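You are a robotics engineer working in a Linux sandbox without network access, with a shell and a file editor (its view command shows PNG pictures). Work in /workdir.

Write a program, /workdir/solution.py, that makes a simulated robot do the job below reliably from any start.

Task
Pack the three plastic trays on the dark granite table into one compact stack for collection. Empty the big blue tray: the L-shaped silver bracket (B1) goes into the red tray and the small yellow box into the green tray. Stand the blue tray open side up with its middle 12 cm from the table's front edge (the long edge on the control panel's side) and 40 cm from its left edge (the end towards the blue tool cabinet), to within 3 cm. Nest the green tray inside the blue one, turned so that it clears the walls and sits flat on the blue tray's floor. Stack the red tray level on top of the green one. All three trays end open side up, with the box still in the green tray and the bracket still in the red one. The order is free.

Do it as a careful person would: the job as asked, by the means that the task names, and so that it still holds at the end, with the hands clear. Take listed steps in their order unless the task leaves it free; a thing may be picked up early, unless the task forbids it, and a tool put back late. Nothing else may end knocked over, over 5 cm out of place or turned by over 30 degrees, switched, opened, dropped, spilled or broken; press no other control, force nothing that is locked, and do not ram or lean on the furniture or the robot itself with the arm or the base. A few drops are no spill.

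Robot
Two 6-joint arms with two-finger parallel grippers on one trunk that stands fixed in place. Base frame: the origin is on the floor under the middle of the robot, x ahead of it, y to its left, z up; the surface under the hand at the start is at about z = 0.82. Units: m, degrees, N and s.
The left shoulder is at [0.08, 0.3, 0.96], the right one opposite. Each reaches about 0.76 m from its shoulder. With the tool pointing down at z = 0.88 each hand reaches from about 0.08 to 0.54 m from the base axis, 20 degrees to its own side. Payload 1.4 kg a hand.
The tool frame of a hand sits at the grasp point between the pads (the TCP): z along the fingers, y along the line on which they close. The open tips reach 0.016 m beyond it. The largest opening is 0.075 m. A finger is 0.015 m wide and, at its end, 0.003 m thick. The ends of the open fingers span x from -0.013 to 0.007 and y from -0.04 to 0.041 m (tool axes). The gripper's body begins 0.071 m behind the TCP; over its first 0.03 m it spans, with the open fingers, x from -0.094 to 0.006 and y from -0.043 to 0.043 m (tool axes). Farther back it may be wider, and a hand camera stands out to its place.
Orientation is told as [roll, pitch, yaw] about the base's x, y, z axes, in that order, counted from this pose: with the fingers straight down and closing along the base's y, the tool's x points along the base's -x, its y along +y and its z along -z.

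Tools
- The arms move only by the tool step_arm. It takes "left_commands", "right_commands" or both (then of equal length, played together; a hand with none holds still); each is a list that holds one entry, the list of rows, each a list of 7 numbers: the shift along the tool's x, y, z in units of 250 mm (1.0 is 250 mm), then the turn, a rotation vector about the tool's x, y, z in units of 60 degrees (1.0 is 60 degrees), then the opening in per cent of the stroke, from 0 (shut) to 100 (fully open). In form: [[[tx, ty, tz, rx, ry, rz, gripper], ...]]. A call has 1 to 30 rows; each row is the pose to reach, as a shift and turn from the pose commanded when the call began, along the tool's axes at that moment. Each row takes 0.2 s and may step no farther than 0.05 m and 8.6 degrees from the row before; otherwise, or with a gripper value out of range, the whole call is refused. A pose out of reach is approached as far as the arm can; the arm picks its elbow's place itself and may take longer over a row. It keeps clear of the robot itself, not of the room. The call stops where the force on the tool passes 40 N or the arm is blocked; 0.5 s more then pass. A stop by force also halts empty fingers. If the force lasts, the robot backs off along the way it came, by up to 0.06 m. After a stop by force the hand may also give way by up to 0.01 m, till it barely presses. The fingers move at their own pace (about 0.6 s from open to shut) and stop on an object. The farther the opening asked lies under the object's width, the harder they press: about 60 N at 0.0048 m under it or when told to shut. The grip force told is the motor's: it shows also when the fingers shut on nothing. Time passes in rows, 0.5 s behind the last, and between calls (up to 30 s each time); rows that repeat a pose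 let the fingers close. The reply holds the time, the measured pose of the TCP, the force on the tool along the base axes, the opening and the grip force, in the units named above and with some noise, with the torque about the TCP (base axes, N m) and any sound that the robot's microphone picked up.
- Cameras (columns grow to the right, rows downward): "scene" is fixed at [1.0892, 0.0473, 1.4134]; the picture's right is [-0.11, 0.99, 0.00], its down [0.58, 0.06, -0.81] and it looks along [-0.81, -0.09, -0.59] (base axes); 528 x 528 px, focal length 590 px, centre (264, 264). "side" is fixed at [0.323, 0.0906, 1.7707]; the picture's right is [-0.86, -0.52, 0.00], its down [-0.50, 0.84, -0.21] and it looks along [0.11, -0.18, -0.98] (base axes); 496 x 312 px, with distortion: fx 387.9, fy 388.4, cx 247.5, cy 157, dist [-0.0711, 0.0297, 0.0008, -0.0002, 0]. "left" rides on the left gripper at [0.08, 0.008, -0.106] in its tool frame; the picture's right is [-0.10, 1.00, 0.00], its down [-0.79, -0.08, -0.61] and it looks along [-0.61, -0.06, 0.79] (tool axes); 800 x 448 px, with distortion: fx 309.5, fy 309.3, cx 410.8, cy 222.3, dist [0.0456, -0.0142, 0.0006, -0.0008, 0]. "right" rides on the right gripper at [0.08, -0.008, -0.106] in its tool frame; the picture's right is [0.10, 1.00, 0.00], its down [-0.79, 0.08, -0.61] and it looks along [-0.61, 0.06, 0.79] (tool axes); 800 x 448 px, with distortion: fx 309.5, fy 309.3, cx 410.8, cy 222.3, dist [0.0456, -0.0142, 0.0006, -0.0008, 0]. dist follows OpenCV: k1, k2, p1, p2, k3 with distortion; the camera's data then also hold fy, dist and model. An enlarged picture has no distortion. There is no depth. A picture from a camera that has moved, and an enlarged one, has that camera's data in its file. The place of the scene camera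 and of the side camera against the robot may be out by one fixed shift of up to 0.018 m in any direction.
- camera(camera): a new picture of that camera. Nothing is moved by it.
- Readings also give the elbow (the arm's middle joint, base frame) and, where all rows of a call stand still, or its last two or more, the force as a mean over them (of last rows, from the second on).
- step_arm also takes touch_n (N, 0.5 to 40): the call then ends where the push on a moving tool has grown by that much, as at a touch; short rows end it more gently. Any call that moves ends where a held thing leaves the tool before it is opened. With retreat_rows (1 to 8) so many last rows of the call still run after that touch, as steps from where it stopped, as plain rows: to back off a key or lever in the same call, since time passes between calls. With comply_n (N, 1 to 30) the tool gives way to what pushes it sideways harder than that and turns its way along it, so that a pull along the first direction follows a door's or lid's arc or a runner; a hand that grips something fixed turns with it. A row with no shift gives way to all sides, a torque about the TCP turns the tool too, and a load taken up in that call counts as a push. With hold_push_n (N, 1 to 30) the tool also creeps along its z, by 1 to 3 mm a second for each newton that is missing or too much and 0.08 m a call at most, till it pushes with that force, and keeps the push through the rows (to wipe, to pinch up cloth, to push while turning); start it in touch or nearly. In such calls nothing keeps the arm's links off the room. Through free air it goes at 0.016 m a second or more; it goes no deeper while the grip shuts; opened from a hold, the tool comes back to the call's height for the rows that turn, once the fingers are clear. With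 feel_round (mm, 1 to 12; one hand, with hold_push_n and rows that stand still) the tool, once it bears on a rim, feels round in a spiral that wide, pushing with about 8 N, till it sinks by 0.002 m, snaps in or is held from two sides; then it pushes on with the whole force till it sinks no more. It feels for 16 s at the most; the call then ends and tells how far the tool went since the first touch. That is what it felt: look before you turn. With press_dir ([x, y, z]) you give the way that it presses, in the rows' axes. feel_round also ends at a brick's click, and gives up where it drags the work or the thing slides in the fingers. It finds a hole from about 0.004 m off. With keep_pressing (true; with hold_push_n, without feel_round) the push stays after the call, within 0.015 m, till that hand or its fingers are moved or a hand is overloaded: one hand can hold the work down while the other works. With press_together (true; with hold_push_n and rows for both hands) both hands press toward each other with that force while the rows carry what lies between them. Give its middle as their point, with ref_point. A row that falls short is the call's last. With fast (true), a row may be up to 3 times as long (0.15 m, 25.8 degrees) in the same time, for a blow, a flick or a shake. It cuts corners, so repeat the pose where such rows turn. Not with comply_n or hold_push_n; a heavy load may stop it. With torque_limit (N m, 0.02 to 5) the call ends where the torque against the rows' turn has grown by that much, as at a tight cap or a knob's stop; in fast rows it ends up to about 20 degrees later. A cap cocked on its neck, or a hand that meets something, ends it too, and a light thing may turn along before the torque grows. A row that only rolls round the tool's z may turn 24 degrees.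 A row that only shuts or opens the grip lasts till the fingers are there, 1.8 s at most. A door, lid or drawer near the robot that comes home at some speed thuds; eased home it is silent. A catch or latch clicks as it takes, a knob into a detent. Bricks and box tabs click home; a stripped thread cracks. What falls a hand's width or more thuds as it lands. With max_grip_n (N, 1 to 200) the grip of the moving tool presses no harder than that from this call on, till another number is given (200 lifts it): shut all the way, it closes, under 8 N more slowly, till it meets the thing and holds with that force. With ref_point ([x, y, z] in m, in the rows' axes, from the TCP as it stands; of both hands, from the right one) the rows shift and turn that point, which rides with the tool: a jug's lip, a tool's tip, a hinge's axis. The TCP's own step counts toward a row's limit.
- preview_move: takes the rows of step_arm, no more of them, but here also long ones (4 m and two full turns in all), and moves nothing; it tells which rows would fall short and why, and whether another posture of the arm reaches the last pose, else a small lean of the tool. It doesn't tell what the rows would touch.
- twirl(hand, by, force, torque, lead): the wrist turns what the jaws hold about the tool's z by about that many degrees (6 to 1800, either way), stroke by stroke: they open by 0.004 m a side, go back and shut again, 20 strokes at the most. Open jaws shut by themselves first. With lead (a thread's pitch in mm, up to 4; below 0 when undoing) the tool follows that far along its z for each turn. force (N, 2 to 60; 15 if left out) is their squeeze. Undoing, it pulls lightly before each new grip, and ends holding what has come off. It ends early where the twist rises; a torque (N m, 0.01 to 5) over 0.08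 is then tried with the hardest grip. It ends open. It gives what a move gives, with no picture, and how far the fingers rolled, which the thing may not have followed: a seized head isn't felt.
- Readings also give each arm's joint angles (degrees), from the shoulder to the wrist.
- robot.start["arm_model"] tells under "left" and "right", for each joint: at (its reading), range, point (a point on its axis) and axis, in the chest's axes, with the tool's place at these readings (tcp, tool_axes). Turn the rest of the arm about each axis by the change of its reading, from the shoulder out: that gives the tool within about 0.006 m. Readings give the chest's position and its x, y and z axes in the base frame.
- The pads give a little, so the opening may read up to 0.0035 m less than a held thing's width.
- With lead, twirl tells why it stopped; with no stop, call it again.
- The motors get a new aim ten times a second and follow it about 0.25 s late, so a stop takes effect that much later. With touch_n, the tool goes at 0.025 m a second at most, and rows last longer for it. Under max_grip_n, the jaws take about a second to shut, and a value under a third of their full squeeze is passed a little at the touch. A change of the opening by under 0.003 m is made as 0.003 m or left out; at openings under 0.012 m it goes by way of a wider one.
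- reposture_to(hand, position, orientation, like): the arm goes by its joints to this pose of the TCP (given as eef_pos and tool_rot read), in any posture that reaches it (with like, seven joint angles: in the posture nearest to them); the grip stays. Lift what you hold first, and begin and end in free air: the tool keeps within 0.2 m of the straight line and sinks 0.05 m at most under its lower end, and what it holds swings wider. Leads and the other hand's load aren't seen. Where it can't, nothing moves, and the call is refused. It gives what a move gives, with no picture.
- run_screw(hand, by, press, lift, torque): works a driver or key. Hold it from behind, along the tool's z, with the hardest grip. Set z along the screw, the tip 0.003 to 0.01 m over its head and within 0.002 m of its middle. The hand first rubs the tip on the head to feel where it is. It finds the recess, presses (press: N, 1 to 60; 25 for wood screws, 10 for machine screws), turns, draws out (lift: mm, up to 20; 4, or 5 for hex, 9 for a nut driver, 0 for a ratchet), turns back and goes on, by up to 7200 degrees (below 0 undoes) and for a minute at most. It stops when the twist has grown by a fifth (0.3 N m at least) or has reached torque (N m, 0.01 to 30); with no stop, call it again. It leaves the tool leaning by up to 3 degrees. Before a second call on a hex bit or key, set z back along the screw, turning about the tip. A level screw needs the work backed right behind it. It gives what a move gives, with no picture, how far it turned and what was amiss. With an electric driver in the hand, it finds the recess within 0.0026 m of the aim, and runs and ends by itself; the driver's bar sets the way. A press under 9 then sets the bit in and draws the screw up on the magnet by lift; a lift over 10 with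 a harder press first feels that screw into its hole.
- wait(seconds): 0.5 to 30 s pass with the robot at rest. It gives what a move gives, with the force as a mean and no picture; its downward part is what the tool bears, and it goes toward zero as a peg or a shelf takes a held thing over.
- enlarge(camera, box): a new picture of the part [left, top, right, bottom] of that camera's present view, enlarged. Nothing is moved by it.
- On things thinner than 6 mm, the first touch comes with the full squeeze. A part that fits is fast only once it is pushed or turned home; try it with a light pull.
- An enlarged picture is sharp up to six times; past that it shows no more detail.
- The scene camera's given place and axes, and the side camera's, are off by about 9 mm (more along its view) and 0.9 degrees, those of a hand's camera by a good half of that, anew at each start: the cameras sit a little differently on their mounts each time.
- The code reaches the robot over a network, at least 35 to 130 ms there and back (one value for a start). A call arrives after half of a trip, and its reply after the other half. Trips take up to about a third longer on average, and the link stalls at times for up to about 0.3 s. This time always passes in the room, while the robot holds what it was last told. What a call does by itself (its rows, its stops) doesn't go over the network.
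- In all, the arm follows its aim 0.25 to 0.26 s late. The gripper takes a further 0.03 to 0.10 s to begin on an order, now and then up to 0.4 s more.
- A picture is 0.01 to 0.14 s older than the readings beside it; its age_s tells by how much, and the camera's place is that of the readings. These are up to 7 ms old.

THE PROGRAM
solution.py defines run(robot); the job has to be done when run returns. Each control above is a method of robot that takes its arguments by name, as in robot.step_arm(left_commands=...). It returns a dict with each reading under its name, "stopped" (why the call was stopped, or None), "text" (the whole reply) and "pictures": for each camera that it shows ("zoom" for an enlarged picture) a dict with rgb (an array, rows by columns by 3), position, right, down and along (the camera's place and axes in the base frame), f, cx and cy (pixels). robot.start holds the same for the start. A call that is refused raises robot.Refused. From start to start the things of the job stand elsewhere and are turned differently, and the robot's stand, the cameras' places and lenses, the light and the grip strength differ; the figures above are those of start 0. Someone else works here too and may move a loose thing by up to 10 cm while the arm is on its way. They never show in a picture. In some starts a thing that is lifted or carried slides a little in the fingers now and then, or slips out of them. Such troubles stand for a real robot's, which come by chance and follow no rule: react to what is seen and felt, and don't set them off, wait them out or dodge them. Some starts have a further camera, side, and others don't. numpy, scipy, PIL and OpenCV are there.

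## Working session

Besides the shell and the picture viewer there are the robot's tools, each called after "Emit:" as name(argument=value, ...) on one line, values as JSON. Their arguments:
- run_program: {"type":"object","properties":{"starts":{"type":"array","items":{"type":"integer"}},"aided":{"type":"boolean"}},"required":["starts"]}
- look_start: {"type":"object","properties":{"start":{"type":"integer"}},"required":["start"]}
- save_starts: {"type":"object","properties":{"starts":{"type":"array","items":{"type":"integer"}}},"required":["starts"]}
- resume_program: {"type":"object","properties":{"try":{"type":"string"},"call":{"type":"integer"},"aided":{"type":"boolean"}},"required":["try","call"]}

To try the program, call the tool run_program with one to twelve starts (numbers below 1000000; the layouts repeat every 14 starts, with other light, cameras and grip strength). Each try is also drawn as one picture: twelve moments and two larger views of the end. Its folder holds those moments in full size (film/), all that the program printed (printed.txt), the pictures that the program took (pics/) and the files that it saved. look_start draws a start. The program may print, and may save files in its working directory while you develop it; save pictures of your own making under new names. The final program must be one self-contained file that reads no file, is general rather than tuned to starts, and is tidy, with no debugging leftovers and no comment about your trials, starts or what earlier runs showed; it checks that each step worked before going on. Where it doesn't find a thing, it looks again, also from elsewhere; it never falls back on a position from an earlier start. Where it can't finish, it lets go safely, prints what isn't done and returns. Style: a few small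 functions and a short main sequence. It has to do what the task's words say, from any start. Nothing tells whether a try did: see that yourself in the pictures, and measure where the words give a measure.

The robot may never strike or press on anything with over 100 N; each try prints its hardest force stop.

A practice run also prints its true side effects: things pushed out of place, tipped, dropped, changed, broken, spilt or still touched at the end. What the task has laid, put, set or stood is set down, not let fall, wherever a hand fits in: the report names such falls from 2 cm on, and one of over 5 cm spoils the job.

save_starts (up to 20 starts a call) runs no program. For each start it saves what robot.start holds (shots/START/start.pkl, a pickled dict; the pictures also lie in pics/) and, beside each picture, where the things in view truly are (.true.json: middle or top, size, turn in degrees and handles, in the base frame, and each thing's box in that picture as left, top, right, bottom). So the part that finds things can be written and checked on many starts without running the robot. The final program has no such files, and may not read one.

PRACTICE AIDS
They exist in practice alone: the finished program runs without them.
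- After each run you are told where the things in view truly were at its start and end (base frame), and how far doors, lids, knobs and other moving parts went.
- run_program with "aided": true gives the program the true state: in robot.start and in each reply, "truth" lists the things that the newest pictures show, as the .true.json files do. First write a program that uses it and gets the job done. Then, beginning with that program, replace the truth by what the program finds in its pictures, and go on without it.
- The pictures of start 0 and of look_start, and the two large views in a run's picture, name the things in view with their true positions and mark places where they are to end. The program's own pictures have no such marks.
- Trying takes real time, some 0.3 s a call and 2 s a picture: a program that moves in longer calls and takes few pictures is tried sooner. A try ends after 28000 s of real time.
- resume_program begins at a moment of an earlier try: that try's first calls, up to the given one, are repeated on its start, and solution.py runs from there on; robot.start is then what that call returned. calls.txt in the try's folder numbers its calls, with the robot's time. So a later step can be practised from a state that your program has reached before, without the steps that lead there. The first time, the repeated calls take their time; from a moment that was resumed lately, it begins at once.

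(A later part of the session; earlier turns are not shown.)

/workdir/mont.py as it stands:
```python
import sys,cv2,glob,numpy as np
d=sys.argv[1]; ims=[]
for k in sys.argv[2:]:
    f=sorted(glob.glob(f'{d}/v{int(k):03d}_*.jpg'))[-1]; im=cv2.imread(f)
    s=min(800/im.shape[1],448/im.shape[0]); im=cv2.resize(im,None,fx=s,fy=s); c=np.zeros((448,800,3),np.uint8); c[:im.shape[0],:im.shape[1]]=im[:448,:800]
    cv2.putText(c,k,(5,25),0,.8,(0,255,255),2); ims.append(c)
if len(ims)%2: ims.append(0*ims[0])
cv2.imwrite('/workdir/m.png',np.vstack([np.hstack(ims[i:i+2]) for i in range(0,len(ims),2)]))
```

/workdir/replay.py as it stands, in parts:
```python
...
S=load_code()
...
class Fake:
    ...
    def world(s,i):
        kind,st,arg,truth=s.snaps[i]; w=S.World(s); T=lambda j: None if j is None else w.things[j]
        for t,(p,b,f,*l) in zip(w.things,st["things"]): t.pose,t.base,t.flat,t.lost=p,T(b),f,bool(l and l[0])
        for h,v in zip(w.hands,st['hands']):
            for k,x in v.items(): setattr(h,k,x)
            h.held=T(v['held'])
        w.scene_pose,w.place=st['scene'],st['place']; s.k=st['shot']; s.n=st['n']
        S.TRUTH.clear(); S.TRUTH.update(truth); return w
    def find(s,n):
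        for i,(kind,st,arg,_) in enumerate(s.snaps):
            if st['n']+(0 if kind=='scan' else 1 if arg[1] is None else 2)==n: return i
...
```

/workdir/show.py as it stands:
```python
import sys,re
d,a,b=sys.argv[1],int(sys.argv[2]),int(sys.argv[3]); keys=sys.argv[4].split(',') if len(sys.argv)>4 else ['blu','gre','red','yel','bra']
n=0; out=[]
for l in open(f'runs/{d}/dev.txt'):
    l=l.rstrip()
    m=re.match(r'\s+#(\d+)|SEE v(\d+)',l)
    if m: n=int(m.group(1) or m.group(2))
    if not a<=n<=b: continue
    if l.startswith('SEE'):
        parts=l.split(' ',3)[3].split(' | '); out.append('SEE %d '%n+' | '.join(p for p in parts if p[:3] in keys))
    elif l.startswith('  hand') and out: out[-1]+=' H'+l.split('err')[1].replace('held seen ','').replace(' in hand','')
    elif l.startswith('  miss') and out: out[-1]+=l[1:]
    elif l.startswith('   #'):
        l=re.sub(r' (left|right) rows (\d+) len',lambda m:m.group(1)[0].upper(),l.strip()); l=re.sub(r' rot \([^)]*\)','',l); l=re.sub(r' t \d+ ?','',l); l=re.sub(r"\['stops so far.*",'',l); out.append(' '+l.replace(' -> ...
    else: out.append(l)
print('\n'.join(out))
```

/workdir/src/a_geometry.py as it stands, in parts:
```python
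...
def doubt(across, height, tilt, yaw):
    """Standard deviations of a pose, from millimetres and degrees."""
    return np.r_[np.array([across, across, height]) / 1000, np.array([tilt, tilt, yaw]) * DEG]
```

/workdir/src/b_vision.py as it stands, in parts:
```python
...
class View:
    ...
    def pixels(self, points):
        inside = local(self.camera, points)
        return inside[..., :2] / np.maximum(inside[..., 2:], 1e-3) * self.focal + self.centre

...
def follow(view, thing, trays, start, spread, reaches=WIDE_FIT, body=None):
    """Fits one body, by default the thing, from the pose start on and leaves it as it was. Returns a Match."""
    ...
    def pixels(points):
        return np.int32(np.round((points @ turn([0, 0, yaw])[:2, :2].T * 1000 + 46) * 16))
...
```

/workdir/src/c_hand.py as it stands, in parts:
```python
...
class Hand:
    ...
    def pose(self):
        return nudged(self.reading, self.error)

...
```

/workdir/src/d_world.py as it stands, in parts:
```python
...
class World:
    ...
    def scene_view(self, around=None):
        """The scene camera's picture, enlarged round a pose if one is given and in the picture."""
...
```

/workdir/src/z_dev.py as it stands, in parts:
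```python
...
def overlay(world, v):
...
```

View /workdir/m.png

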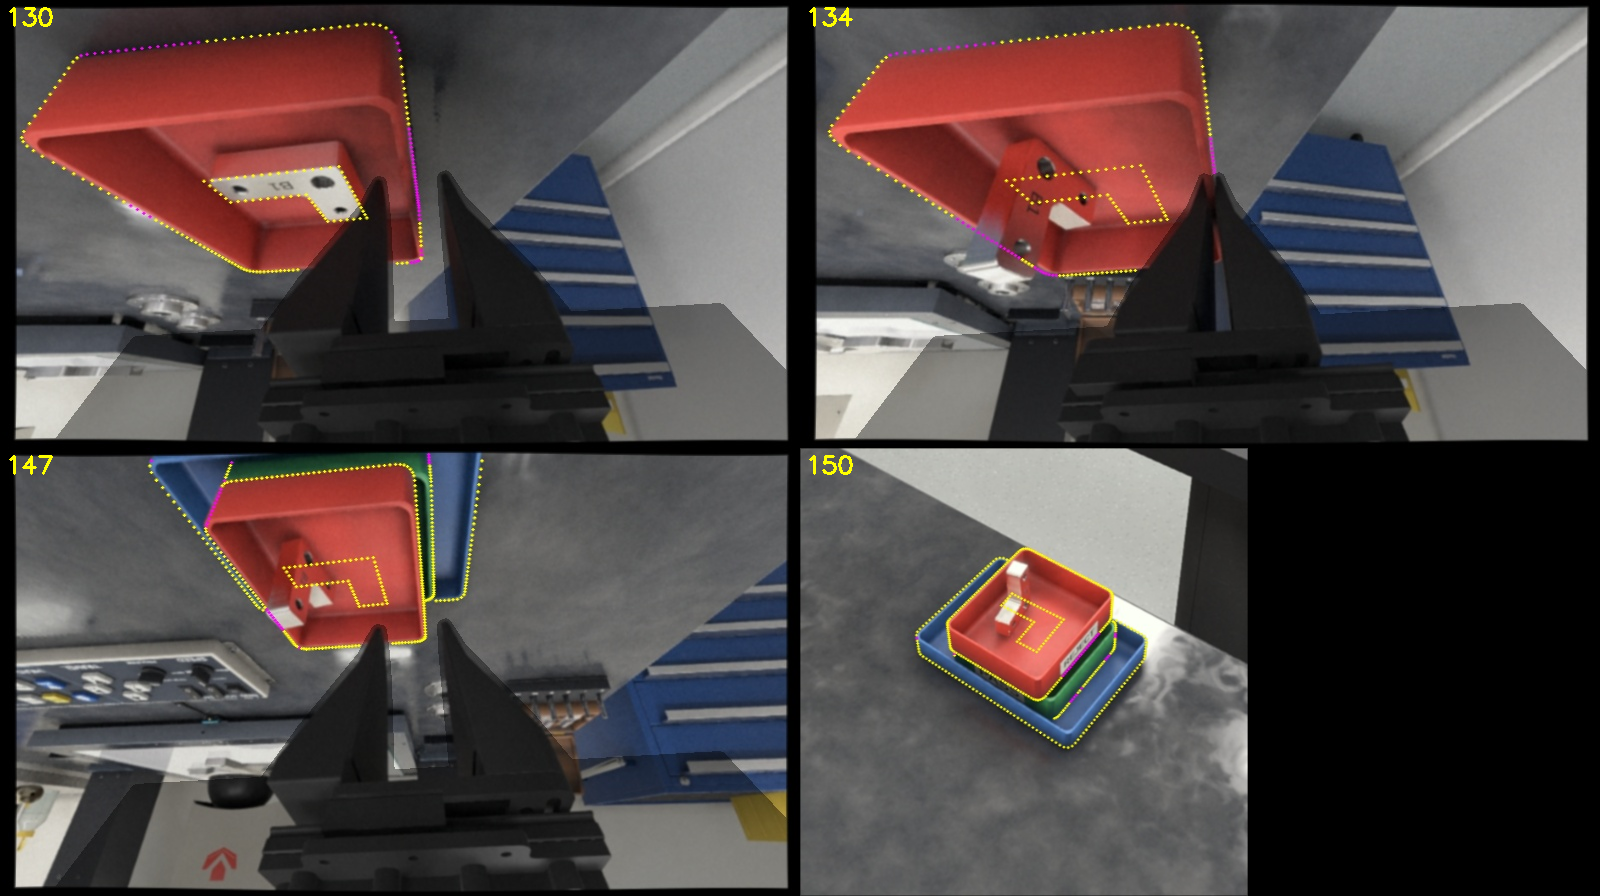

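```bash
cd /workdir; cat > jolt.py <<'E'
import pickle,glob,sys,numpy as np
N=('incoming tray', 'pass tray', 'reject tray', 'stylus box', 'angle bracket')
def rel(tr,a,b):
    y=np.radians(tr[a]['yaw']); d=np.array(tr[b]['centre'])-tr[a]['centre']
    return np.array([1000*(d[0]*np.cos(y)+d[1]*np.sin(y)),1000*(-d[0]*np.sin(y)+d[1]*np.cos(y)),1000*d[2],tr[b]['yaw']-tr[a]['yaw']])
for r in sys.argv[1:]:
  for d in sorted(glob.glob(f'runs/{r}_*')):
    start,shots,snaps=pickle.load(open(d+'/snaps.pkl','rb')); out=[]; prev=None; was=set()
    for kind,st,arg,tr in snaps:
        held={h['held'] for h in st['hands']}-{None}
        for a in held-was:
            for b in (3,4):
                if a<3 and st['things'][b][1]==a:
                    x=rel(tr,N[a],N[b])-rel(prev,N[a],N[b]); x[3]=(x[3]+180)%360-180
                    out.append('%s/%s %.0f,%.0f°T%d'%(N[a][:3],N[b][:3],np.linalg.norm(x[:2]),abs(x[3]),tr[N[a]].get('tilt',0)))
        prev=tr; was=held
    print(d[5:],' | '.join(out))
E
python3 jolt.py 009 010
```

```text
009_start10 inc/sty 1,0°T0 | inc/ang 0,0°T0 | pas/sty 1,0°T0 | rej/ang 1,1°T1
009_start11 inc/sty 1,0°T1 | inc/ang 1,0°T1 | pas/sty 1,0°T0 | rej/ang 0,1°T0
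009_start12 inc/sty 0,0°T1 | inc/ang 1,0°T1 | pas/sty 1,0°T2 | rej/ang 1,1°T1
009_start13 inc/sty 2,0°T1 | inc/ang 0,0°T1 | pas/sty 1,1°T1 | rej/ang 0,1°T1
009_start2 inc/sty 0,0°T1 | inc/ang 1,0°T1 | pas/sty 0,0°T1 | rej/ang 1,0°T0
009_start3 inc/sty 1,0°T1 | inc/ang 1,0°T1 | pas/sty 1,0°T0 | rej/ang 1,0°T0
009_start4 inc/sty 1,0°T0 | inc/ang 1,0°T0 | pas/sty 1,1°T1 | rej/ang 0,0°T0
009_start5 inc/sty 1,0°T1 | inc/ang 0,0°T1 | pas/sty 1,1°T1 | rej/ang 1,0°T0
009_start6 inc/sty 1,0°T2 | inc/ang 1,0°T2 | pas/sty 0,1°T2 | rej/ang 1,0°T1
009_start7 
009_start8 inc/sty 1,1°T1 | inc/ang 1,0°T1 | pas/sty 1,1°T2 | rej/ang 1,1°T1
009_start9 inc/sty 0,0°T1 | inc/ang 1,0°T1 | pas/sty 0,0°T0 | rej/ang 1,1°T0
010_start14 inc/sty 2,0°T1 | inc/ang 2,0°T1 | pas/sty 2,0°T0 | rej/ang 0,1°T1
010_start15 inc/sty 0,0°T1 | inc/ang 1,0°T1 | pas/sty 1,0°T0 | rej/ang 1,0°T1
010_start16 inc/sty 1,0°T1 | inc/ang 0,0°T1 | pas/sty 1,0°T0 | rej/ang 20,84°T2
010_start17 inc/sty 0,0°T1 | inc/ang 0,0°T1 | pas/sty 0,0°T0 | rej/ang 0,0°T1
010_start18 inc/sty 0,0°T1 | inc/ang 0,0°T1 | pas/sty 0,0°T0 | rej/ang 0,0°T0
010_start19 inc/sty 1,0°T1 | inc/ang 1,0°T1 | pas/sty 1,0°T0 | rej/ang 0,0°T0
010_start20 inc/sty 0,0°T1 | inc/ang 0,0°T1 | pas/sty 0,0°T0 | rej/ang 0,0°T1 | rej/ang 1,1°T0
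010_start7 inc/sty 1,0°T0 | inc/ang 1,0°T0 | pas/sty 0,0°T1 | pas/sty 0,0°T0 | pas/sty 1,0°T1 | pas/sty 1,0°T0
```

```bash
cd /workdir; python3 show.py 010_start7 90 146 blu,gre | grep -v "^ #" | cut -c1-220; python3 mont.py runs/010_start7 119 122
```

```text
SEE 91 blu (463,-47,0) -89 t0 e(1,-1,0)-0 T0 | gre*! (477,-324,41) -10 t1 e(1,-3,1)-0 T1 H (-3,1,-3) (1,5,2) True (-61,-2,26)
SEE 93 blu (463,-47,0) -89 t0 e(1,-1,0)-0 T0 | gre*! (470,-186,43) 41 t1 e(1,7,4)-0 T3 H (-3,1,-3) (1,5,2) True (-61,-2,27)
SEE 96 blu* (463,-47,0) -89 t0 e(1,-1,0)-0 T0 | gre*! (464,-50,47) 91 t0 e(-3,12,8)-0 T5 H (-3,1,-3) (1,4,2) True (-61,-2,26)
SEE 100 blu* (463,-46,0) -90 t0 e(1,-0,0)-1 T0 | gre*! (474,-51,9) 89 t4 e(6,0,3)-2 T1 H (2,-9,-6) (1,3,1) True (-61,-2,27)
SEE 104 blu* (463,-47,0) -90 t0 e(1,-1,0)-1 T0 | gre*! (474,-55,36) 91 t2 e(6,-1,4)-0 T3 H (4,-10,-5) (-2,4,2) True (-61,-2,26)
SEE 107 blu* (463,-47,0) -90 t0 e(1,-1,0)-1 T0 | gre*! (473,-55,46) 91 t2 e(6,-0,4)-0 T3 H (5,-10,-4) (-2,5,2) True (-61,-2,26)
SEE 110 blu* (463,-47,0) -90 t0 e(1,-1,0)-1 T0 | gre*! (466,-47,47) 90 t1 e(6,-1,6)-1 T2 H (6,-12,-5) (-2,4,1) True (-61,-2,26)
SEE 114 blu* (463,-46,0) -90 t0 e(1,-0,0)-1 T0 | gre*! (458,-44,5) 91 t0 e(1,-0,1)-1 T1 H (1,-11,-6) (-3,4,2) True (-61,-2,26)
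SEE 119 blu* (463,-47,0) -89 t0 e(1,-1,0)-0 T0 | gre* (458,-44,4) 91 t0 e(1,-0,0)-1 T0 H (2,-11,-9) (-3,4,2)
SEE 121 blu* (463,-48,0) -90 t0 e(1,-2,0)-1 T0 | gre*! (465,-45,14) 91 t9 e(5,-1,11)-1 T0
SEE 122 blu* (463,-47,0) -89 t0 e(1,-1,0)-0 T0 | gre*! (466,-45,20) 91 t15 e(5,-1,16)-1 T0
PLAN green tray -> blue tray right grip (-61,4,32) pitch 15 heading 1 -> 1 cost 9.5 0.0s
SEE 124 blu* (463,-46,0) -89 t0 e(1,-0,0)-0 T0 | gre*! (463,-45,15) 91 t13 e(2,-0,11)-1 T0 H (3,-11,-11) (-4,4,2)
SEE 126 blu* (463,-46,0) -89 t0 e(1,-0,0)-0 T0 | gre* (458,-45,4) 92 t0 e(1,-1,0)-0 T0 H (2,-9,-11) (-3,4,2)
SEE 128 blu* (463,-46,0) -89 t0 e(1,-0,0)-0 T0 | gre* (458,-44,4) 91 t0 e(1,-0,0)-1 T0 H (1,-9,-8) (-2,4,2)
SEE 130 blu* (463,-46,0) -90 t0 e(1,-0,0)-1 T0 | gre* (458,-44,4) 92 t0 e(1,0,0)-0 T0 H (1,-11,-7) (-3,4,2)
SEE 135 blu* (462,-47,0) -89 t0 e(1,-1,0)-0 T0 | gre*! (461,-44,46) 91 t1 e(4,-0,3)-1 T0 H (3,-11,-6) (-2,4,1) True (-61,-1,28)
SEE 138 blu* (463,-47,0) -90 t0 e(2,-1,0)-1 T0 | gre*! (463,-45,6) 91 t1 e(5,-1,1)-0 T1 H (1,-11,-5) (-3,4,2) True (-61,2,29)
SEE 143 blu* (463,-47,0) -89 t0 e(2,-1,0)-0 T0 | gre* (461,-45,4) 91 t0 e(2,-1,0)-0 T0 H (2,-11,-10) (-3,4,2)
SEE 145 blu* (462,-48,0) -89 t0 e(1,-2,0)-0 T0 | gre*! (469,-46,14) 91 t7 e(8,-2,11)-0 T0
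SEE 146 blu* (463,-47,0) -89 t0 e(2,-1,0)-0 T0 | gre*! (468,-45,14) 91 t7 e(7,-1,11)-0 T0
PLAN green tray -> blue tray right grip (-61,4,32) pitch 15 heading 1 -> 1 cost 9.5 0.0s
```

```bash
cd /workdir; cat > t10.py <<'E'
from replay import *
f=Fake('runs/010_start7'); ims=[]
for n in (121,122):
    i=f.find(n); w=f.world(i); f.k-=1; v=w.scene_view(); w.green.pose=f.snaps[f.find(121)][1]['things'][1][0]
    for sp,re in ((S.doubt(2,.5,.3,2),S.CLOSE_FIT),): m=S.follow(v,w.green,w.trays,w.green.pose,sp,re); print(m.score,m.share)
    im=S.overlay(w,v); c=v.pixels(w.green.pose[:3,3]).astype(int); r=int(v.focal[0]*.15)
    g=cv2.applyColorMap(np.uint8(np.clip(v.colours['green']*128,0,255)),cv2.COLORMAP_JET)
    ims.append(np.hstack([cv2.resize(x[max(c[1]-r,0):c[1]+r,max(c[0]-r,0):c[0]+r],(520,520),interpolation=cv2.INTER_CUBIC) for x in (np.uint8(np.clip(v.image,0,255))[:,:,::-1],im,g)]))
cv2.imwrite('m.png',np.vstack(ims))
E
python3 t10.py
```

```text
3.1116319185188157 0.6834532374100719
3.420296931187066 0.7028985507246377
```

View /workdir/m.png

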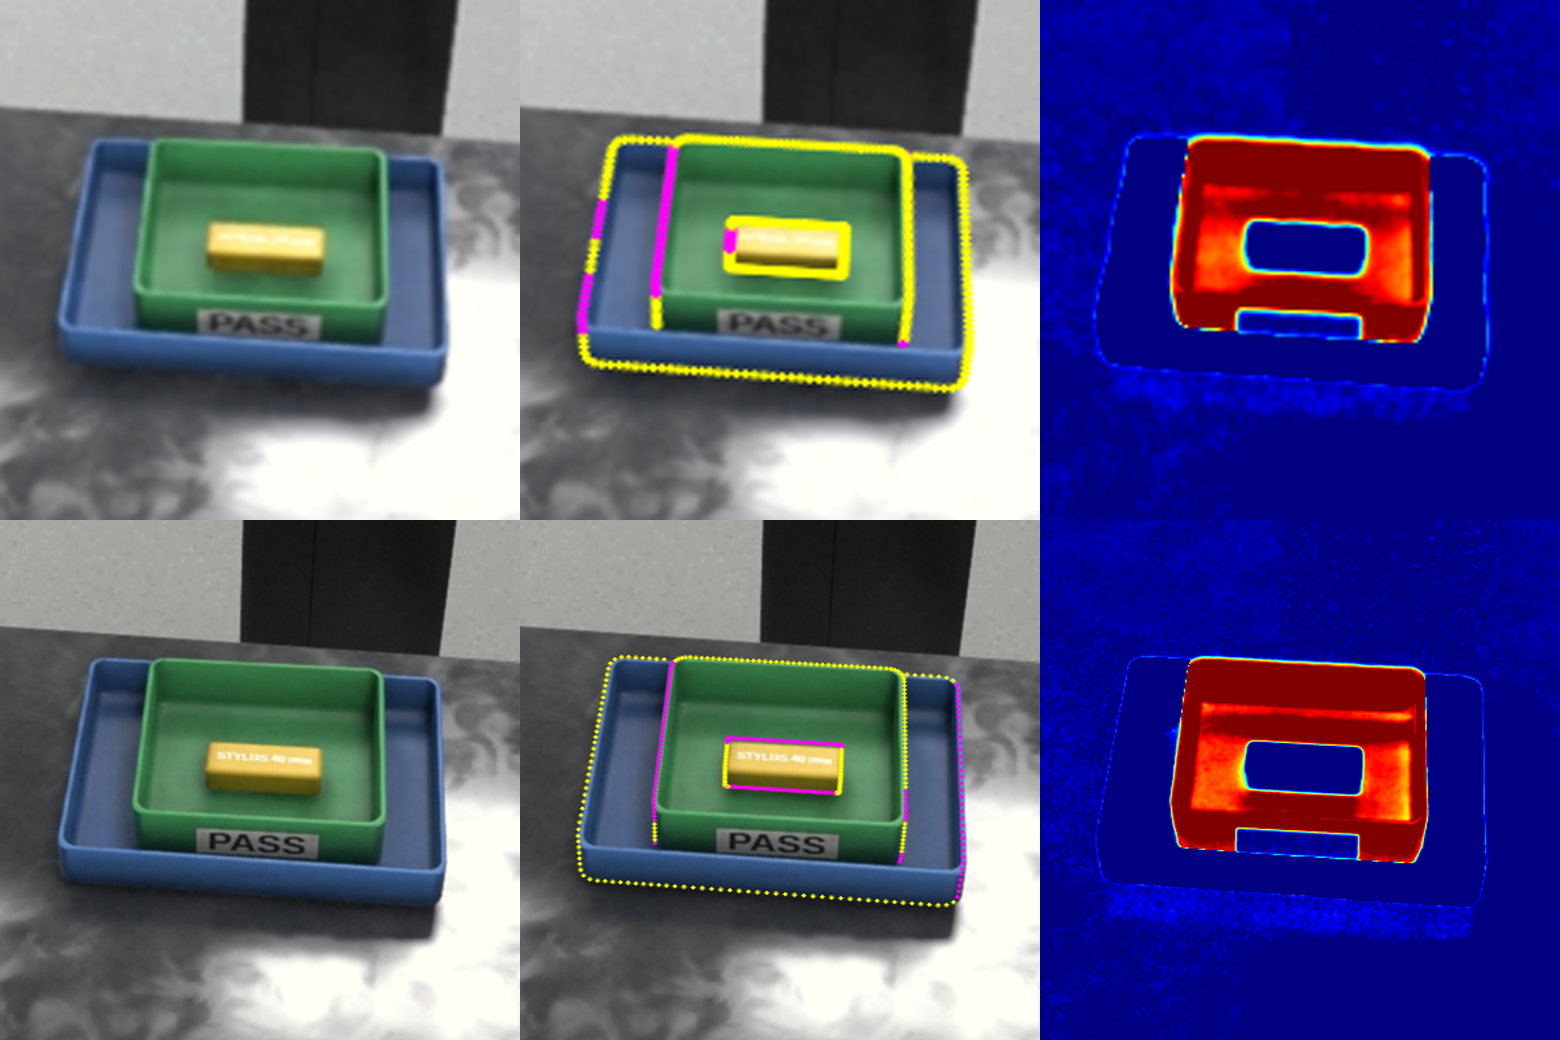

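```bash
cd /workdir && ls && wc -l src/*.py && cat src/a_geometry.py src/b_vision.py
```

```text
build.sh
col.py
ed.py
err.pkl
fing.pkl
fing.py
fing2.py
fing3.py
jolt.py
kin.py
m.png
m_hand.png
m_scene.png
mc.py
mc1.txt
mc2.txt
mont.py
pics
replay.py
runs
shots
show.py
solution.py
src
start0
summ.py
t1.py
t10.py
t2.py
t3.py
t4.py
t5.py
t6.py
t7.py
t8.py
t9.py
trouble.py
truth.py
  116 src/a_geometry.py
  374 src/b_vision.py
  167 src/c_hand.py
  271 src/d_world.py
  271 src/e_job.py
   87 src/z_dev.py
 1286 total
"""Packs the three trays into one stack: blue at its place, green nested in it, red on top.

Lengths are in metres and angles in radians. A pose is a 4 x 4 matrix in the base frame.
The pose of a thing is that of the middle of its underside, with x along its long side.
"""
import collections
import contextlib
import copy
import itertools

import cv2
import numpy as np
from scipy.spatial.distance import cdist
from scipy.spatial.transform import Rotation

DEG = np.pi / 180
FROM_FRONT, FROM_LEFT = 0.12, 0.40       # the blue tray's place on the table
TABLE_Z, BEVEL = 0.82, 0.004             # the table's top, and the width of the bevel round it
ATTEMPTS = 14                            # five moves if nothing goes wrong
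WALL, FLOOR = 0.003, 0.004               # thickness of a tray's walls and floor
STROKE = 0.075
JOINT_SLACK = np.radians([0.2, 0.65, 0.3, 0.3, 0.25, 0.35])      # how far friction holds each joint back
TOOL_DOWN = np.diag([-1.0, 1.0, -1.0])

# One finger in the tool frame, with y counted outward from its pad.
FINGER_INNER = np.array([[5, 0, 16], [-6.4, 0, 13], [-15.4, 0, 3], [-25.3, 0, -12], [-35.5, 0, -28]]) / 1000
FINGER_OUTER = np.array([[6, 2.5, 16], [6.7, 4.1, 6], [5, 7.4, -5], [7, 12.1, -25], [6.4, 21.5, -45]]) / 1000
FINGER_ROOT = np.array([[7, 27, -66], [-60, 0, -66], [-60, 27, -66]]) / 1000
PAD = np.array([-3, 0, 6]) / 1000
BODY = np.array(list(itertools.product((-100, 100), (-60, 60), (-70, -260)))) / 1000
PALM = np.array([[7, -75, -62], [7, 75, -62], [7, 75, -100], [7, -75, -100]]) / 1000

# The bracket's top face about its centre of mass, and its holes (x, y, radius).
BRACKET_CONTOUR = np.array([[-23, -17], [37, -17], [37, 1], [-1, 1], [-1, 29], [-23, 29]]) / 1000
BRACKET_HOLES = np.array([[-12, -8, 5], [27, -9, 3], [-12, 18, 3]]) / 1000

# How many pixels each round of a fit searches to either side of an outline.
WIDE_FIT = (50, 40, 25, 15, 8, 5, 3, 3)
CLOSE_FIT = (8, 8, 5, 3, 3)


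class Unfinished(Exception):
    """The job cannot be carried on."""


class Slipped(Exception):
    """The thing is no longer in the fingers."""


# ---------------------------------------------------------------- poses

def turn(vector):
    return cv2.Rodrigues(np.asarray(vector, float))[0]


def pose_at(position, rotation=np.eye(3)):
    pose = np.eye(4)
    pose[:3, :3], pose[:3, 3] = rotation, position
    return pose


def level_pose(position, yaw=0.0):
    return pose_at(position, turn([0, 0, yaw]))


def raised(pose, height):
    return pose_at([0, 0, height]) @ pose


def with_height(pose, z):
    return raised(pose, z - pose[2, 3])


def transform(pose, points):
    return points @ pose[:3, :3].T + pose[:3, 3]


def local(pose, points):
    return (points - pose[:3, 3]) @ pose[:3, :3]


def nudged(pose, step):
    """The pose shifted by step[:3] and turned about its own origin by step[3:]."""
    return pose_at(pose[:3, 3] + step[:3], turn(step[3:]) @ pose[:3, :3])


def difference(pose, origin):
    """The step that nudges origin onto pose."""
    rotation = Rotation.from_matrix(pose[:3, :3] @ origin[:3, :3].T)
    return np.r_[pose[:3, 3] - origin[:3, 3], rotation.as_rotvec()]


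def yaw_of(pose):
    return np.arctan2(pose[1, 0], pose[0, 0])


def tilt_of(pose):
    return np.arccos(np.clip(pose[2, 2], -1, 1))


def apart(a, b):
    """Level distance between two poses."""
    return np.linalg.norm(a[:2, 3] - b[:2, 3])


def off_by(pose, goal):
    """The level miss between two poses, with a turn counted by what it does to a tray's wall."""
    step = difference(pose, goal)
    return max(np.linalg.norm(step[:2]), 0.06 * np.linalg.norm(step[3:]))


def doubt(across, height, tilt, yaw):
    """Standard deviations of a pose, from millimetres and degrees."""
    return np.r_[np.array([across, across, height]) / 1000, np.array([tilt, tilt, yaw]) * DEG]


# ---------------------------------------------------------------- things

class Thing:
    """Something to be moved. holds lists (x, y, tool yaw, width, cost) of the ways to pinch it."""

    def __init__(self, name, colour, size, contour, holds, is_tray=False):
        self.name, self.colour, self.size, self.is_tray = name, colour, np.array(size), is_tray
        self.contour, self.holds = contour, holds
        ring = along(contour, 0.02, True)
        self.skin = np.vstack([at_height(ring, 0.001), at_height(ring, size[2] - 0.001)])
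        ring = along(contour, 0.003, True)
        self.solid = at_height(np.vstack([ring, ring - WALL * np.sign(ring) if is_tray else filling(contour)]), size[2])
        self.pose = None       # None until it is found
        self.base = None       # the tray that it is in or on
        self.flat = False      # known to rest level on its base or on the table
        self.lost = True       # not seen where it should be

    @property
    def top(self):
        return transform(self.pose, self.skin)[:, 2].max()

    def rides_on(self, other):
        return self.base is not None and (self.base is other or self.base.rides_on(other))

    def hides(self, eye, points):
        """Which of the points a wall or the floor of this tray hides from the eye."""
        eye = local(self.pose, eye)
        rays = local(self.pose, points) - eye + 1e-9

        def crossing(inset, bottom):
            half = self.size[:2] / 2 - inset
            low, high = (np.r_[-half, bottom] - eye) / rays, (np.r_[half, self.size[2]] - eye) / rays
            return np.minimum(low, high).max(1), np.maximum(low, high).min(1)
        (enters, leaves), (enters_hollow, leaves_hollow) = crossing(0, 0), crossing(WALL, FLOOR - 0.001)
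        strikes = np.where((enters_hollow <= enters) & (enters_hollow < leaves_hollow), leaves_hollow, enters)
        return (0 < enters) & (enters < leaves) & (strikes < 1)


def make_tray(colour, length, width, height):
    x, y = (length - WALL) / 2, (width - WALL) / 2
    holds = []
    for side, share in itertools.product((1, -1), (0, 0.3, -0.3, 0.55, -0.55)):
        cost = 10 * share ** 2
        holds += [(side * x, share * y, 90 * DEG, WALL, cost), (share * x, side * y, 0, WALL, cost)]
    return Thing(colour + " tray", colour, (length, width, height), rounded(length, width, 0.008), holds, True)


def make_box():
    holds = [(0, 0, 0, 0.022, 0), (0.015, 0, 0, 0.022, 2), (-0.015, 0, 0, 0.022, 2), (0, 0, 90 * DEG, 0.06, 5)]
    return Thing("yellow box", "yellow", (0.06, 0.022, 0.016), rounded(0.059, 0.021, 0.001), holds)


def make_bracket():
    holds = [(-0.012, 0.017, 90 * DEG, 0.022, 0), (0.017, -0.008, 0, 0.018, 0),
             (-0.012, 0.006, 0, 0.046, 2), (0.007, -0.008, 90 * DEG, 0.06, 5)]
    return Thing("bracket", None, (0.06, 0.046, 0.015), BRACKET_CONTOUR, holds)


def rounded(length, width, radius):
    angles = (np.arange(4)[:, None] * 90 + np.linspace(0, 90, 4)) * DEG
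    middles = (np.array([length, width]) / 2 - radius) * np.array([[1, 1], [-1, 1], [-1, -1], [1, -1]])
    return (middles[:, None] + radius * np.stack([np.cos(angles), np.sin(angles)], -1)).reshape(-1, 2)


def filling(contour):
    """Points within the contour."""
    polygon = contour.astype(np.float32)
    return [point for point in grid(0.04, 0.004).reshape(-1, 2) if cv2.pointPolygonTest(polygon, point, False) > 0]


def along(corners, spacing, closed=False):
    """Points on the line through the corners, at most spacing apart."""
    ends = np.roll(corners, -1, 0) if closed else corners[1:]
    return np.vstack([np.linspace(a, b, int(np.linalg.norm(b - a) / spacing) + 1, endpoint=False)
                      for a, b in zip(corners, ends)])


def grid(half, spacing):
    ticks = np.arange(-round(half / spacing), round(half / spacing) + 1) * spacing
    return np.stack(np.meshgrid(ticks, ticks), -1)


def at_height(points, z):
    return np.concatenate([points, np.full(points.shape[:-1] + (1,), z)], -1)


def overlap(thing, pose, other, margin):
    """Whether the thing, seen from above at this pose, comes within margin of the other."""
    a = transform(pose, thing.skin + margin * np.sign(thing.skin) * [1, 1, 0])
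    hulls = [cv2.convexHull(np.float32(1000 * points[:, :2])) for points in (a, transform(other.pose, other.skin))]
    return cv2.intersectConvexConvex(*hulls)[0] > 0


# ---------------------------------------------------------------- pictures

class View:
    """An undistorted picture. The camera sits at mount on a carrier whose pose may be refined."""

    def __init__(self, picture, pose, mount=np.eye(4)):
        self.pose, self.mount = pose, mount
        self.focal = np.array([picture["f"], picture.get("fy", picture["f"])])
        self.centre = np.array([picture["cx"], picture["cy"]])
        image = np.asarray(picture["rgb"], np.float32)
        self.open = np.ones(image.shape[:2], np.float32)
        if "dist" in picture:
            lens = np.vstack([np.c_[np.diag(self.focal), self.centre], [0, 0, 1]])
            image, self.open = (cv2.undistort(part, lens, np.asarray(picture["dist"], float))
                                for part in (image, self.open))
        self.open = cv2.erode(self.open, np.ones((3, 3)), borderValue=0)
        self.image = white_balanced(cv2.GaussianBlur(image, (0, 0), 0.8))
        r, g, b = cv2.split(self.image)
        light = self.image.max(2) + 40
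        # Each map passes 1 where a pixel has that colour.
        self.colours = {"red": (r - np.maximum(g, b)) / light / 0.25,
                        "green": np.minimum(g - r, 3 * (g - 0.8 * b)) / light / 0.16,
                        "blue": np.minimum(b - r, 3 * (b - g)) / light / 0.25,
                        "yellow": (np.minimum(r, g) - b) / light / 0.18}

    @property
    def camera(self):
        return self.pose @ self.mount

    def pixels(self, points):
        inside = local(self.camera, points)
        return inside[..., :2] / np.maximum(inside[..., 2:], 1e-3) * self.focal + self.centre

    def on_plane(self, pixels, z):
        """Where the pixels' rays meet the level plane at height z; far away if they never do."""
        rays = np.c_[(pixels - self.centre) / self.focal, np.ones(len(pixels))] @ self.camera[:3, :3].T
        eye = self.camera[:3, 3]
        return eye + rays * ((z - eye[2]) / np.minimum(rays[:, 2], -1e-3))[:, None]

    def cover(self, points):
        """Marks the convex hull of the points as blocking the view."""
        hull = cv2.convexHull(self.pixels(points).round().astype(np.int32))
        cv2.fillConvexPoly(self.open, hull, 0)
        cv2.polylines(self.open, [hull], True, 0, 7)

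    def shows(self, points, trays):
        visible = sample(self.open, self.pixels(points)) > 0.99
        for tray in trays:
            visible &= ~tray.hides(self.camera[:3, 3], points)
        return visible


def white_balanced(image):
    some = image[::4, ::4].reshape(-1, 3)
    light = some.max(1)
    grey = some[(np.ptp(some, axis=1) < 0.25 * light) & (light > 50) & (light < 235)]
    return image / np.median(grey / grey.mean(1, keepdims=True), 0) if len(grey) else image


def sample(image, pixels):
    """The image's values at the pixels; zero outside it."""
    flat = np.clip(pixels, -9, 9999).astype(np.float32).reshape(-1, 2)
    rows = np.resize(flat, (len(flat) // 256 + 1, 256, 2))
    values = cv2.remap(image, rows, None, cv2.INTER_LINEAR).reshape((-1,) + image.shape[2:])
    return values[:len(flat)].reshape(pixels.shape[:-1] + image.shape[2:])


def camera_pose(picture):
    return pose_at(picture["position"], np.c_[picture["right"], picture["down"], picture["along"]])


# ---------------------------------------------------------------- fitting outlines

Match = collections.namedtuple("Match", "score share pose")


def outline(view, thing, trays):
    """The visible points of the thing's silhouette, and its outward normals in the picture."""
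    skin = transform(thing.pose, thing.skin)
    skin = skin[local(view.camera, skin)[:, 2] > 0.02]
    if len(skin) < 8:
        return np.zeros((0, 3)), np.zeros((0, 2))
    hull = cv2.convexHull(view.pixels(skin).astype(np.float32), returnPoints=False).ravel()
    points = along(skin[hull], thing.size[0] / 40, True)
    step = view.pixels(np.roll(points, -1, 0)) - view.pixels(points)
    normals = step[:, ::-1] * [1, -1] / (np.linalg.norm(step, axis=1, keepdims=True) + 1e-9)
    points = (points + np.roll(points, -1, 0)) / 2
    keep = view.shows(points, [tray for tray in trays if tray is not thing])
    return points[keep], normals[keep]


def edges(view, thing, trays, reach):
    """The outline, and how many pixels out along each normal the thing's colour ends; NaN where it doesn't.

    Points where the colour ends only because another tray covers it are left out.
    """
    points, normals = outline(view, thing, trays)
    if not len(points):
        return points, normals, np.zeros(0)
    offsets = np.arange(-reach - 3, reach + 4)
    pixels = view.pixels(points)[:, None] + offsets[:, None] * normals[:, None]
    colour, free = sample(view.colours[thing.colour], pixels), sample(view.open, pixels) > 0.99
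    ends = (colour[:, 3:-4] > 1) & (colour[:, 4:-3] <= 1) & free[:, 1:-6] & free[:, 6:-1]
    window = ends.shape[1] + 2 - ends[:, ::-1].argmax(1)[:, None] + np.arange(-2, 3)
    fall = np.take_along_axis(np.maximum(-np.diff(colour), 0), window, 1) ** 2 + 1e-9
    gaps = np.where(ends.any(1), (fall * (offsets[window] + 0.5)).sum(1) / fall.sum(1), np.nan)
    beyond = view.on_plane(view.pixels(points) + (np.nan_to_num(gaps)[:, None] + 3) * normals, points[:, 2])
    keep = view.shows(beyond, [tray for tray in trays if tray is not thing])
    return points[keep], normals[keep], gaps[keep]


def agreement(view, thing, trays):
    """The share of the thing's visible outline that the picture bears out, and the count of such points."""
    points, _, gaps = edges(view, thing, trays, 4)
    count = np.sum(np.abs(gaps) < 1 + 0.0007 * view.focal[0] / local(view.camera, points)[:, 2])
    return count / max(len(gaps), 1), count


def outline_equations(view, thing, trays, reach):
    """Weighted rows: the gap in pixels, and how a step of the thing or of the camera's carrier closes it."""
    points, normals, gaps = edges(view, thing, trays, reach)
    points, normals, gaps = (part[np.isfinite(gaps)] for part in (points, normals, gaps))
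    inside = local(view.camera, points)
    slope = normals * view.focal / inside[:, 2:]
    slope = np.c_[slope, -(slope * inside[:, :2]).sum(1) / inside[:, 2]] @ view.camera[:3, :3].T
    by_thing, by_view = (np.c_[slope, np.cross(points - body.pose[:3, 3], slope)] for body in (thing, view))
    scale = max(reach / 3, 1)
    weight = 1 / (1 + (gaps / scale) ** 2) / np.sqrt(scale) / 1.5
    rows = weight[:, None] * np.c_[gaps, by_thing, -by_view]
    # Blur makes all of an outline look a little wide or narrow, so what the gaps have in common counts less.
    total = weight @ weight + 1e-9
    rows -= (1 - (1 + 0.3 * total) ** -0.5) / total * np.outer(weight, weight @ rows)
    return rows[:, 0], rows[:, 1:7], rows[:, 7:]


def fit(sightings, priors, trays, reaches):
    """Moves the things and views in priors, {body: (pose, doubt)}, till the outlines match the pictures."""
    slot = {body: slice(6 * i, 6 * i + 6) for i, body in enumerate(priors)}
    for reach in reaches:
        rows = [np.diag(np.concatenate([1 / spread for _, spread in priors.values()]))]
        gaps = [difference(pose, body.pose) / spread for body, (pose, spread) in priors.items()]
        for view, thing in sightings:
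            gap, by_thing, by_view = outline_equations(view, thing, trays, reach)
            rows.append(np.zeros((len(gap), 6 * len(priors))))
            gaps.append(gap)
            for body, block in ((thing, by_thing), (view, by_view)):
                if body in slot:
                    rows[-1][:, slot[body]] = block
        step = np.linalg.lstsq(np.vstack(rows), np.concatenate(gaps), rcond=None)[0]
        for body in priors:
            body.pose = nudged(body.pose, step[slot[body]])


def follow(view, thing, trays, start, spread, reaches=WIDE_FIT, body=None):
    """Fits one body, by default the thing, from the pose start on and leaves it as it was. Returns a Match."""
    body = body or thing
    known, body.pose = body.pose, start
    fit([(view, thing)], {body: (start, spread)}, trays, reaches)
    share, count = agreement(view, thing, trays)
    pose, body.pose = body.pose, known
    return Match(share ** 3 * np.sqrt(count) if share > 0.6 and count > 25 else 0, share, pose)


def patches(view, thing, near, radius):
    """Places on the plane of the pose near, within radius of it, where the thing's colour shows."""
    mask = np.uint8((view.colours[thing.colour] > 1) & (view.open > 0.99))
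    _, _, stats, middles = cv2.connectedComponentsWithStats(mask)
    areas, places = stats[1:, cv2.CC_STAT_AREA], view.on_plane(middles[1:], near[2, 3] + thing.size[2] / 2)
    close = (np.linalg.norm(places[:, :2] - near[:2, 3], axis=1) < radius) & (areas > 40)
    return at_height(places[close][np.argsort(-areas[close])[:3], :2], near[2, 3])


def find_outline(view, thing, trays, near, radius, spread):
    """The best Match of the thing within radius of the pose near, turned any way."""
    starts = [level_pose(place, yaw_of(near) + yaw * DEG)
              for place in patches(view, thing, near, radius) for yaw in range(0, 180, 30)]
    matches = [follow(view, thing, trays, start, spread) for start in [near] + starts]
    best = max(matches, key=lambda match: match.score)
    crosswise = follow(view, thing, trays, best.pose @ level_pose([0, 0, 0], 90 * DEG), spread)
    best = max(best, crosswise, key=lambda match: match.score)
    if best.pose[:3, 0] @ near[:3, 0] < 0:
        return best._replace(pose=best.pose @ level_pose([0, 0, 0], np.pi))
    return best


# ---------------------------------------------------------------- the bracket, the fingers, the table

def bracket_pattern(yaw):
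    """The bracket's top face in millimetre pixels, bright with dark holes, and a mask round it."""
    def pixels(points):
        return np.int32(np.round((points @ turn([0, 0, yaw])[:2, :2].T * 1000 + 46) * 16))
    face = cv2.fillPoly(np.zeros((93, 93), np.uint8), [pixels(BRACKET_CONTOUR)], 255, cv2.LINE_AA, 4)
    mask = cv2.dilate(np.uint8(face > 127), cv2.getStructuringElement(cv2.MORPH_ELLIPSE, (11, 11)))
    for x, y, radius in BRACKET_HOLES:
        cv2.circle(face, pixels(np.array([x, y])), int(radius * 16000), 0, -1, cv2.LINE_AA, 4)
    return cv2.GaussianBlur(np.float32(face), (0, 0), 1.2), np.float32(mask)


def match_bracket(view, trays, near, radius, yaws):
    """The best correlation of the bracket's top face with the picture round the pose near, and its pose."""
    points = transform(near, at_height(grid(radius + 0.046, 0.001), 0.015))
    seen = np.float32(view.shows(points.reshape(-1, 3), trays).reshape(points.shape[:2])
                      if radius < 0.02 else sample(view.open, view.pixels(points)) > 0.99)
    white = seen * sample(view.image.min(2), view.pixels(points)) / 255
    best = 0, near
    for yaw in yaws:
        face, mask = bracket_pattern(yaw)
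        face = face * mask / 255

        def total(image, kernel):
            return cv2.matchTemplate(image, kernel, cv2.TM_CCORR)
        count = total(seen, mask) + 1
        mean_white, mean_face = total(white, mask) / count, total(seen, face) / count
        spread_white = np.maximum(total(white ** 2, mask) / count - mean_white ** 2, 0.002)
        spread_face = np.maximum(total(seen, face ** 2) / count - mean_face ** 2, 0.05)
        score = (total(white, face) / count - mean_white * mean_face) / np.sqrt(spread_white * spread_face)
        _, peak, _, place = cv2.minMaxLoc(score * np.minimum(count / mask.sum() / 0.75, 1))
        if peak > best[0]:
            best = peak, near @ level_pose(np.r_[np.array(place) / 1000 - radius, 0], yaw)
    return best


def find_bracket(view, trays, near, radius):
    """The bracket's pose as the picture shows it, within radius of near and by preference at near; or None."""
    fine = np.arange(-10, 11, 2) * DEG
    score, pose = match_bracket(view, trays, near, 0.012, fine)
    if radius and score < 0.75:
        _, rough = match_bracket(view, trays, near, radius, np.arange(0, 360, 12) * DEG)
        score, pose = max((score, pose), match_bracket(view, trays, rough, 0.012, fine), key=lambda entry: entry[0])
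    if score > 0.68:
        return pose


def both_fingers(points, gap):
    return [(points + [0, gap / 2, 0]) * [1, side, 1] for side in (1, -1)]


def true_mount(views, gap):
    """A hand camera's mount, shifted till the fingers' outline lies on the edges in its pictures."""
    view = views[0]
    line = along(np.vstack([FINGER_INNER[::-1], FINGER_OUTER]), 0.003)
    fingers = [local(view.mount, finger) for finger in both_fingers(line, gap)]
    steps = np.vstack([np.gradient(finger[:, :2] / finger[:, 2:], axis=0) for finger in fingers])
    normals = steps[:, ::-1] * [1, -1] / np.linalg.norm(steps, axis=1, keepdims=True)
    shift = np.zeros(3)
    for spacing, blur in ((0.0013, 1.3), (0.0002, 0.5)):
        shifts = shift + spacing * np.array(list(itertools.product(range(-10, 11), repeat=3))) * [1, 1, 2]
        points = np.vstack(fingers) - shifts[:, None]
        pixels = points[..., :2] / points[..., 2:] * view.focal + view.centre
        score = 0
        for each in views:
            image = cv2.GaussianBlur(np.log(each.image.mean(2) + 20), (0, 0), blur)
            slope = sample(np.dstack(np.gradient(image)[::-1]), pixels)
            score += np.tanh(np.abs((slope * normals).sum(-1)) / 0.08).mean(1)
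        shift = shifts[np.argmax(score)]
    return view.mount @ pose_at(shift)


def table_edge(view, trays, start, span, turns):
    """The first long straight edge met on the table's plane along the x axis of the pose start.

    Returns a pose on it, with x pointing off the table, or None. span is the stretch of y looked at.
    """
    image = np.log(view.image.mean(2) + 20)
    outward, sideways = np.arange(0, 0.45, 0.001), np.arange(*span, 0.003)
    plane = at_height(np.stack(np.meshgrid(outward, sideways), -1), 0)
    scores = []
    for yaw in turns:
        points = transform(start @ level_pose([0, 0, 0], yaw), plane)
        seen = view.shows(points.reshape(-1, 3), trays).reshape(points.shape[:2])
        seen = cv2.erode(np.uint8(seen), np.ones((3, 11)))
        slope = np.gradient(cv2.blur(sample(image, view.pixels(points)), (1, 7)), axis=1)
        scores.append((seen * np.tanh(np.abs(slope) / 0.03) ** 2).sum(0) / np.maximum(seen.sum(0), 60))
    best = np.max(scores, 0)
    if best.max() < 0.45:
        return None
    first = np.argmax(best > max(0.45, 0.7 * best.max()))
    first += np.argmax(best[first:first + 8])
    return start @ level_pose([0, 0, 0], turns[np.argmax(scores, 0)[first]]) @ pose_at([outward[first], 0, 0])
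```

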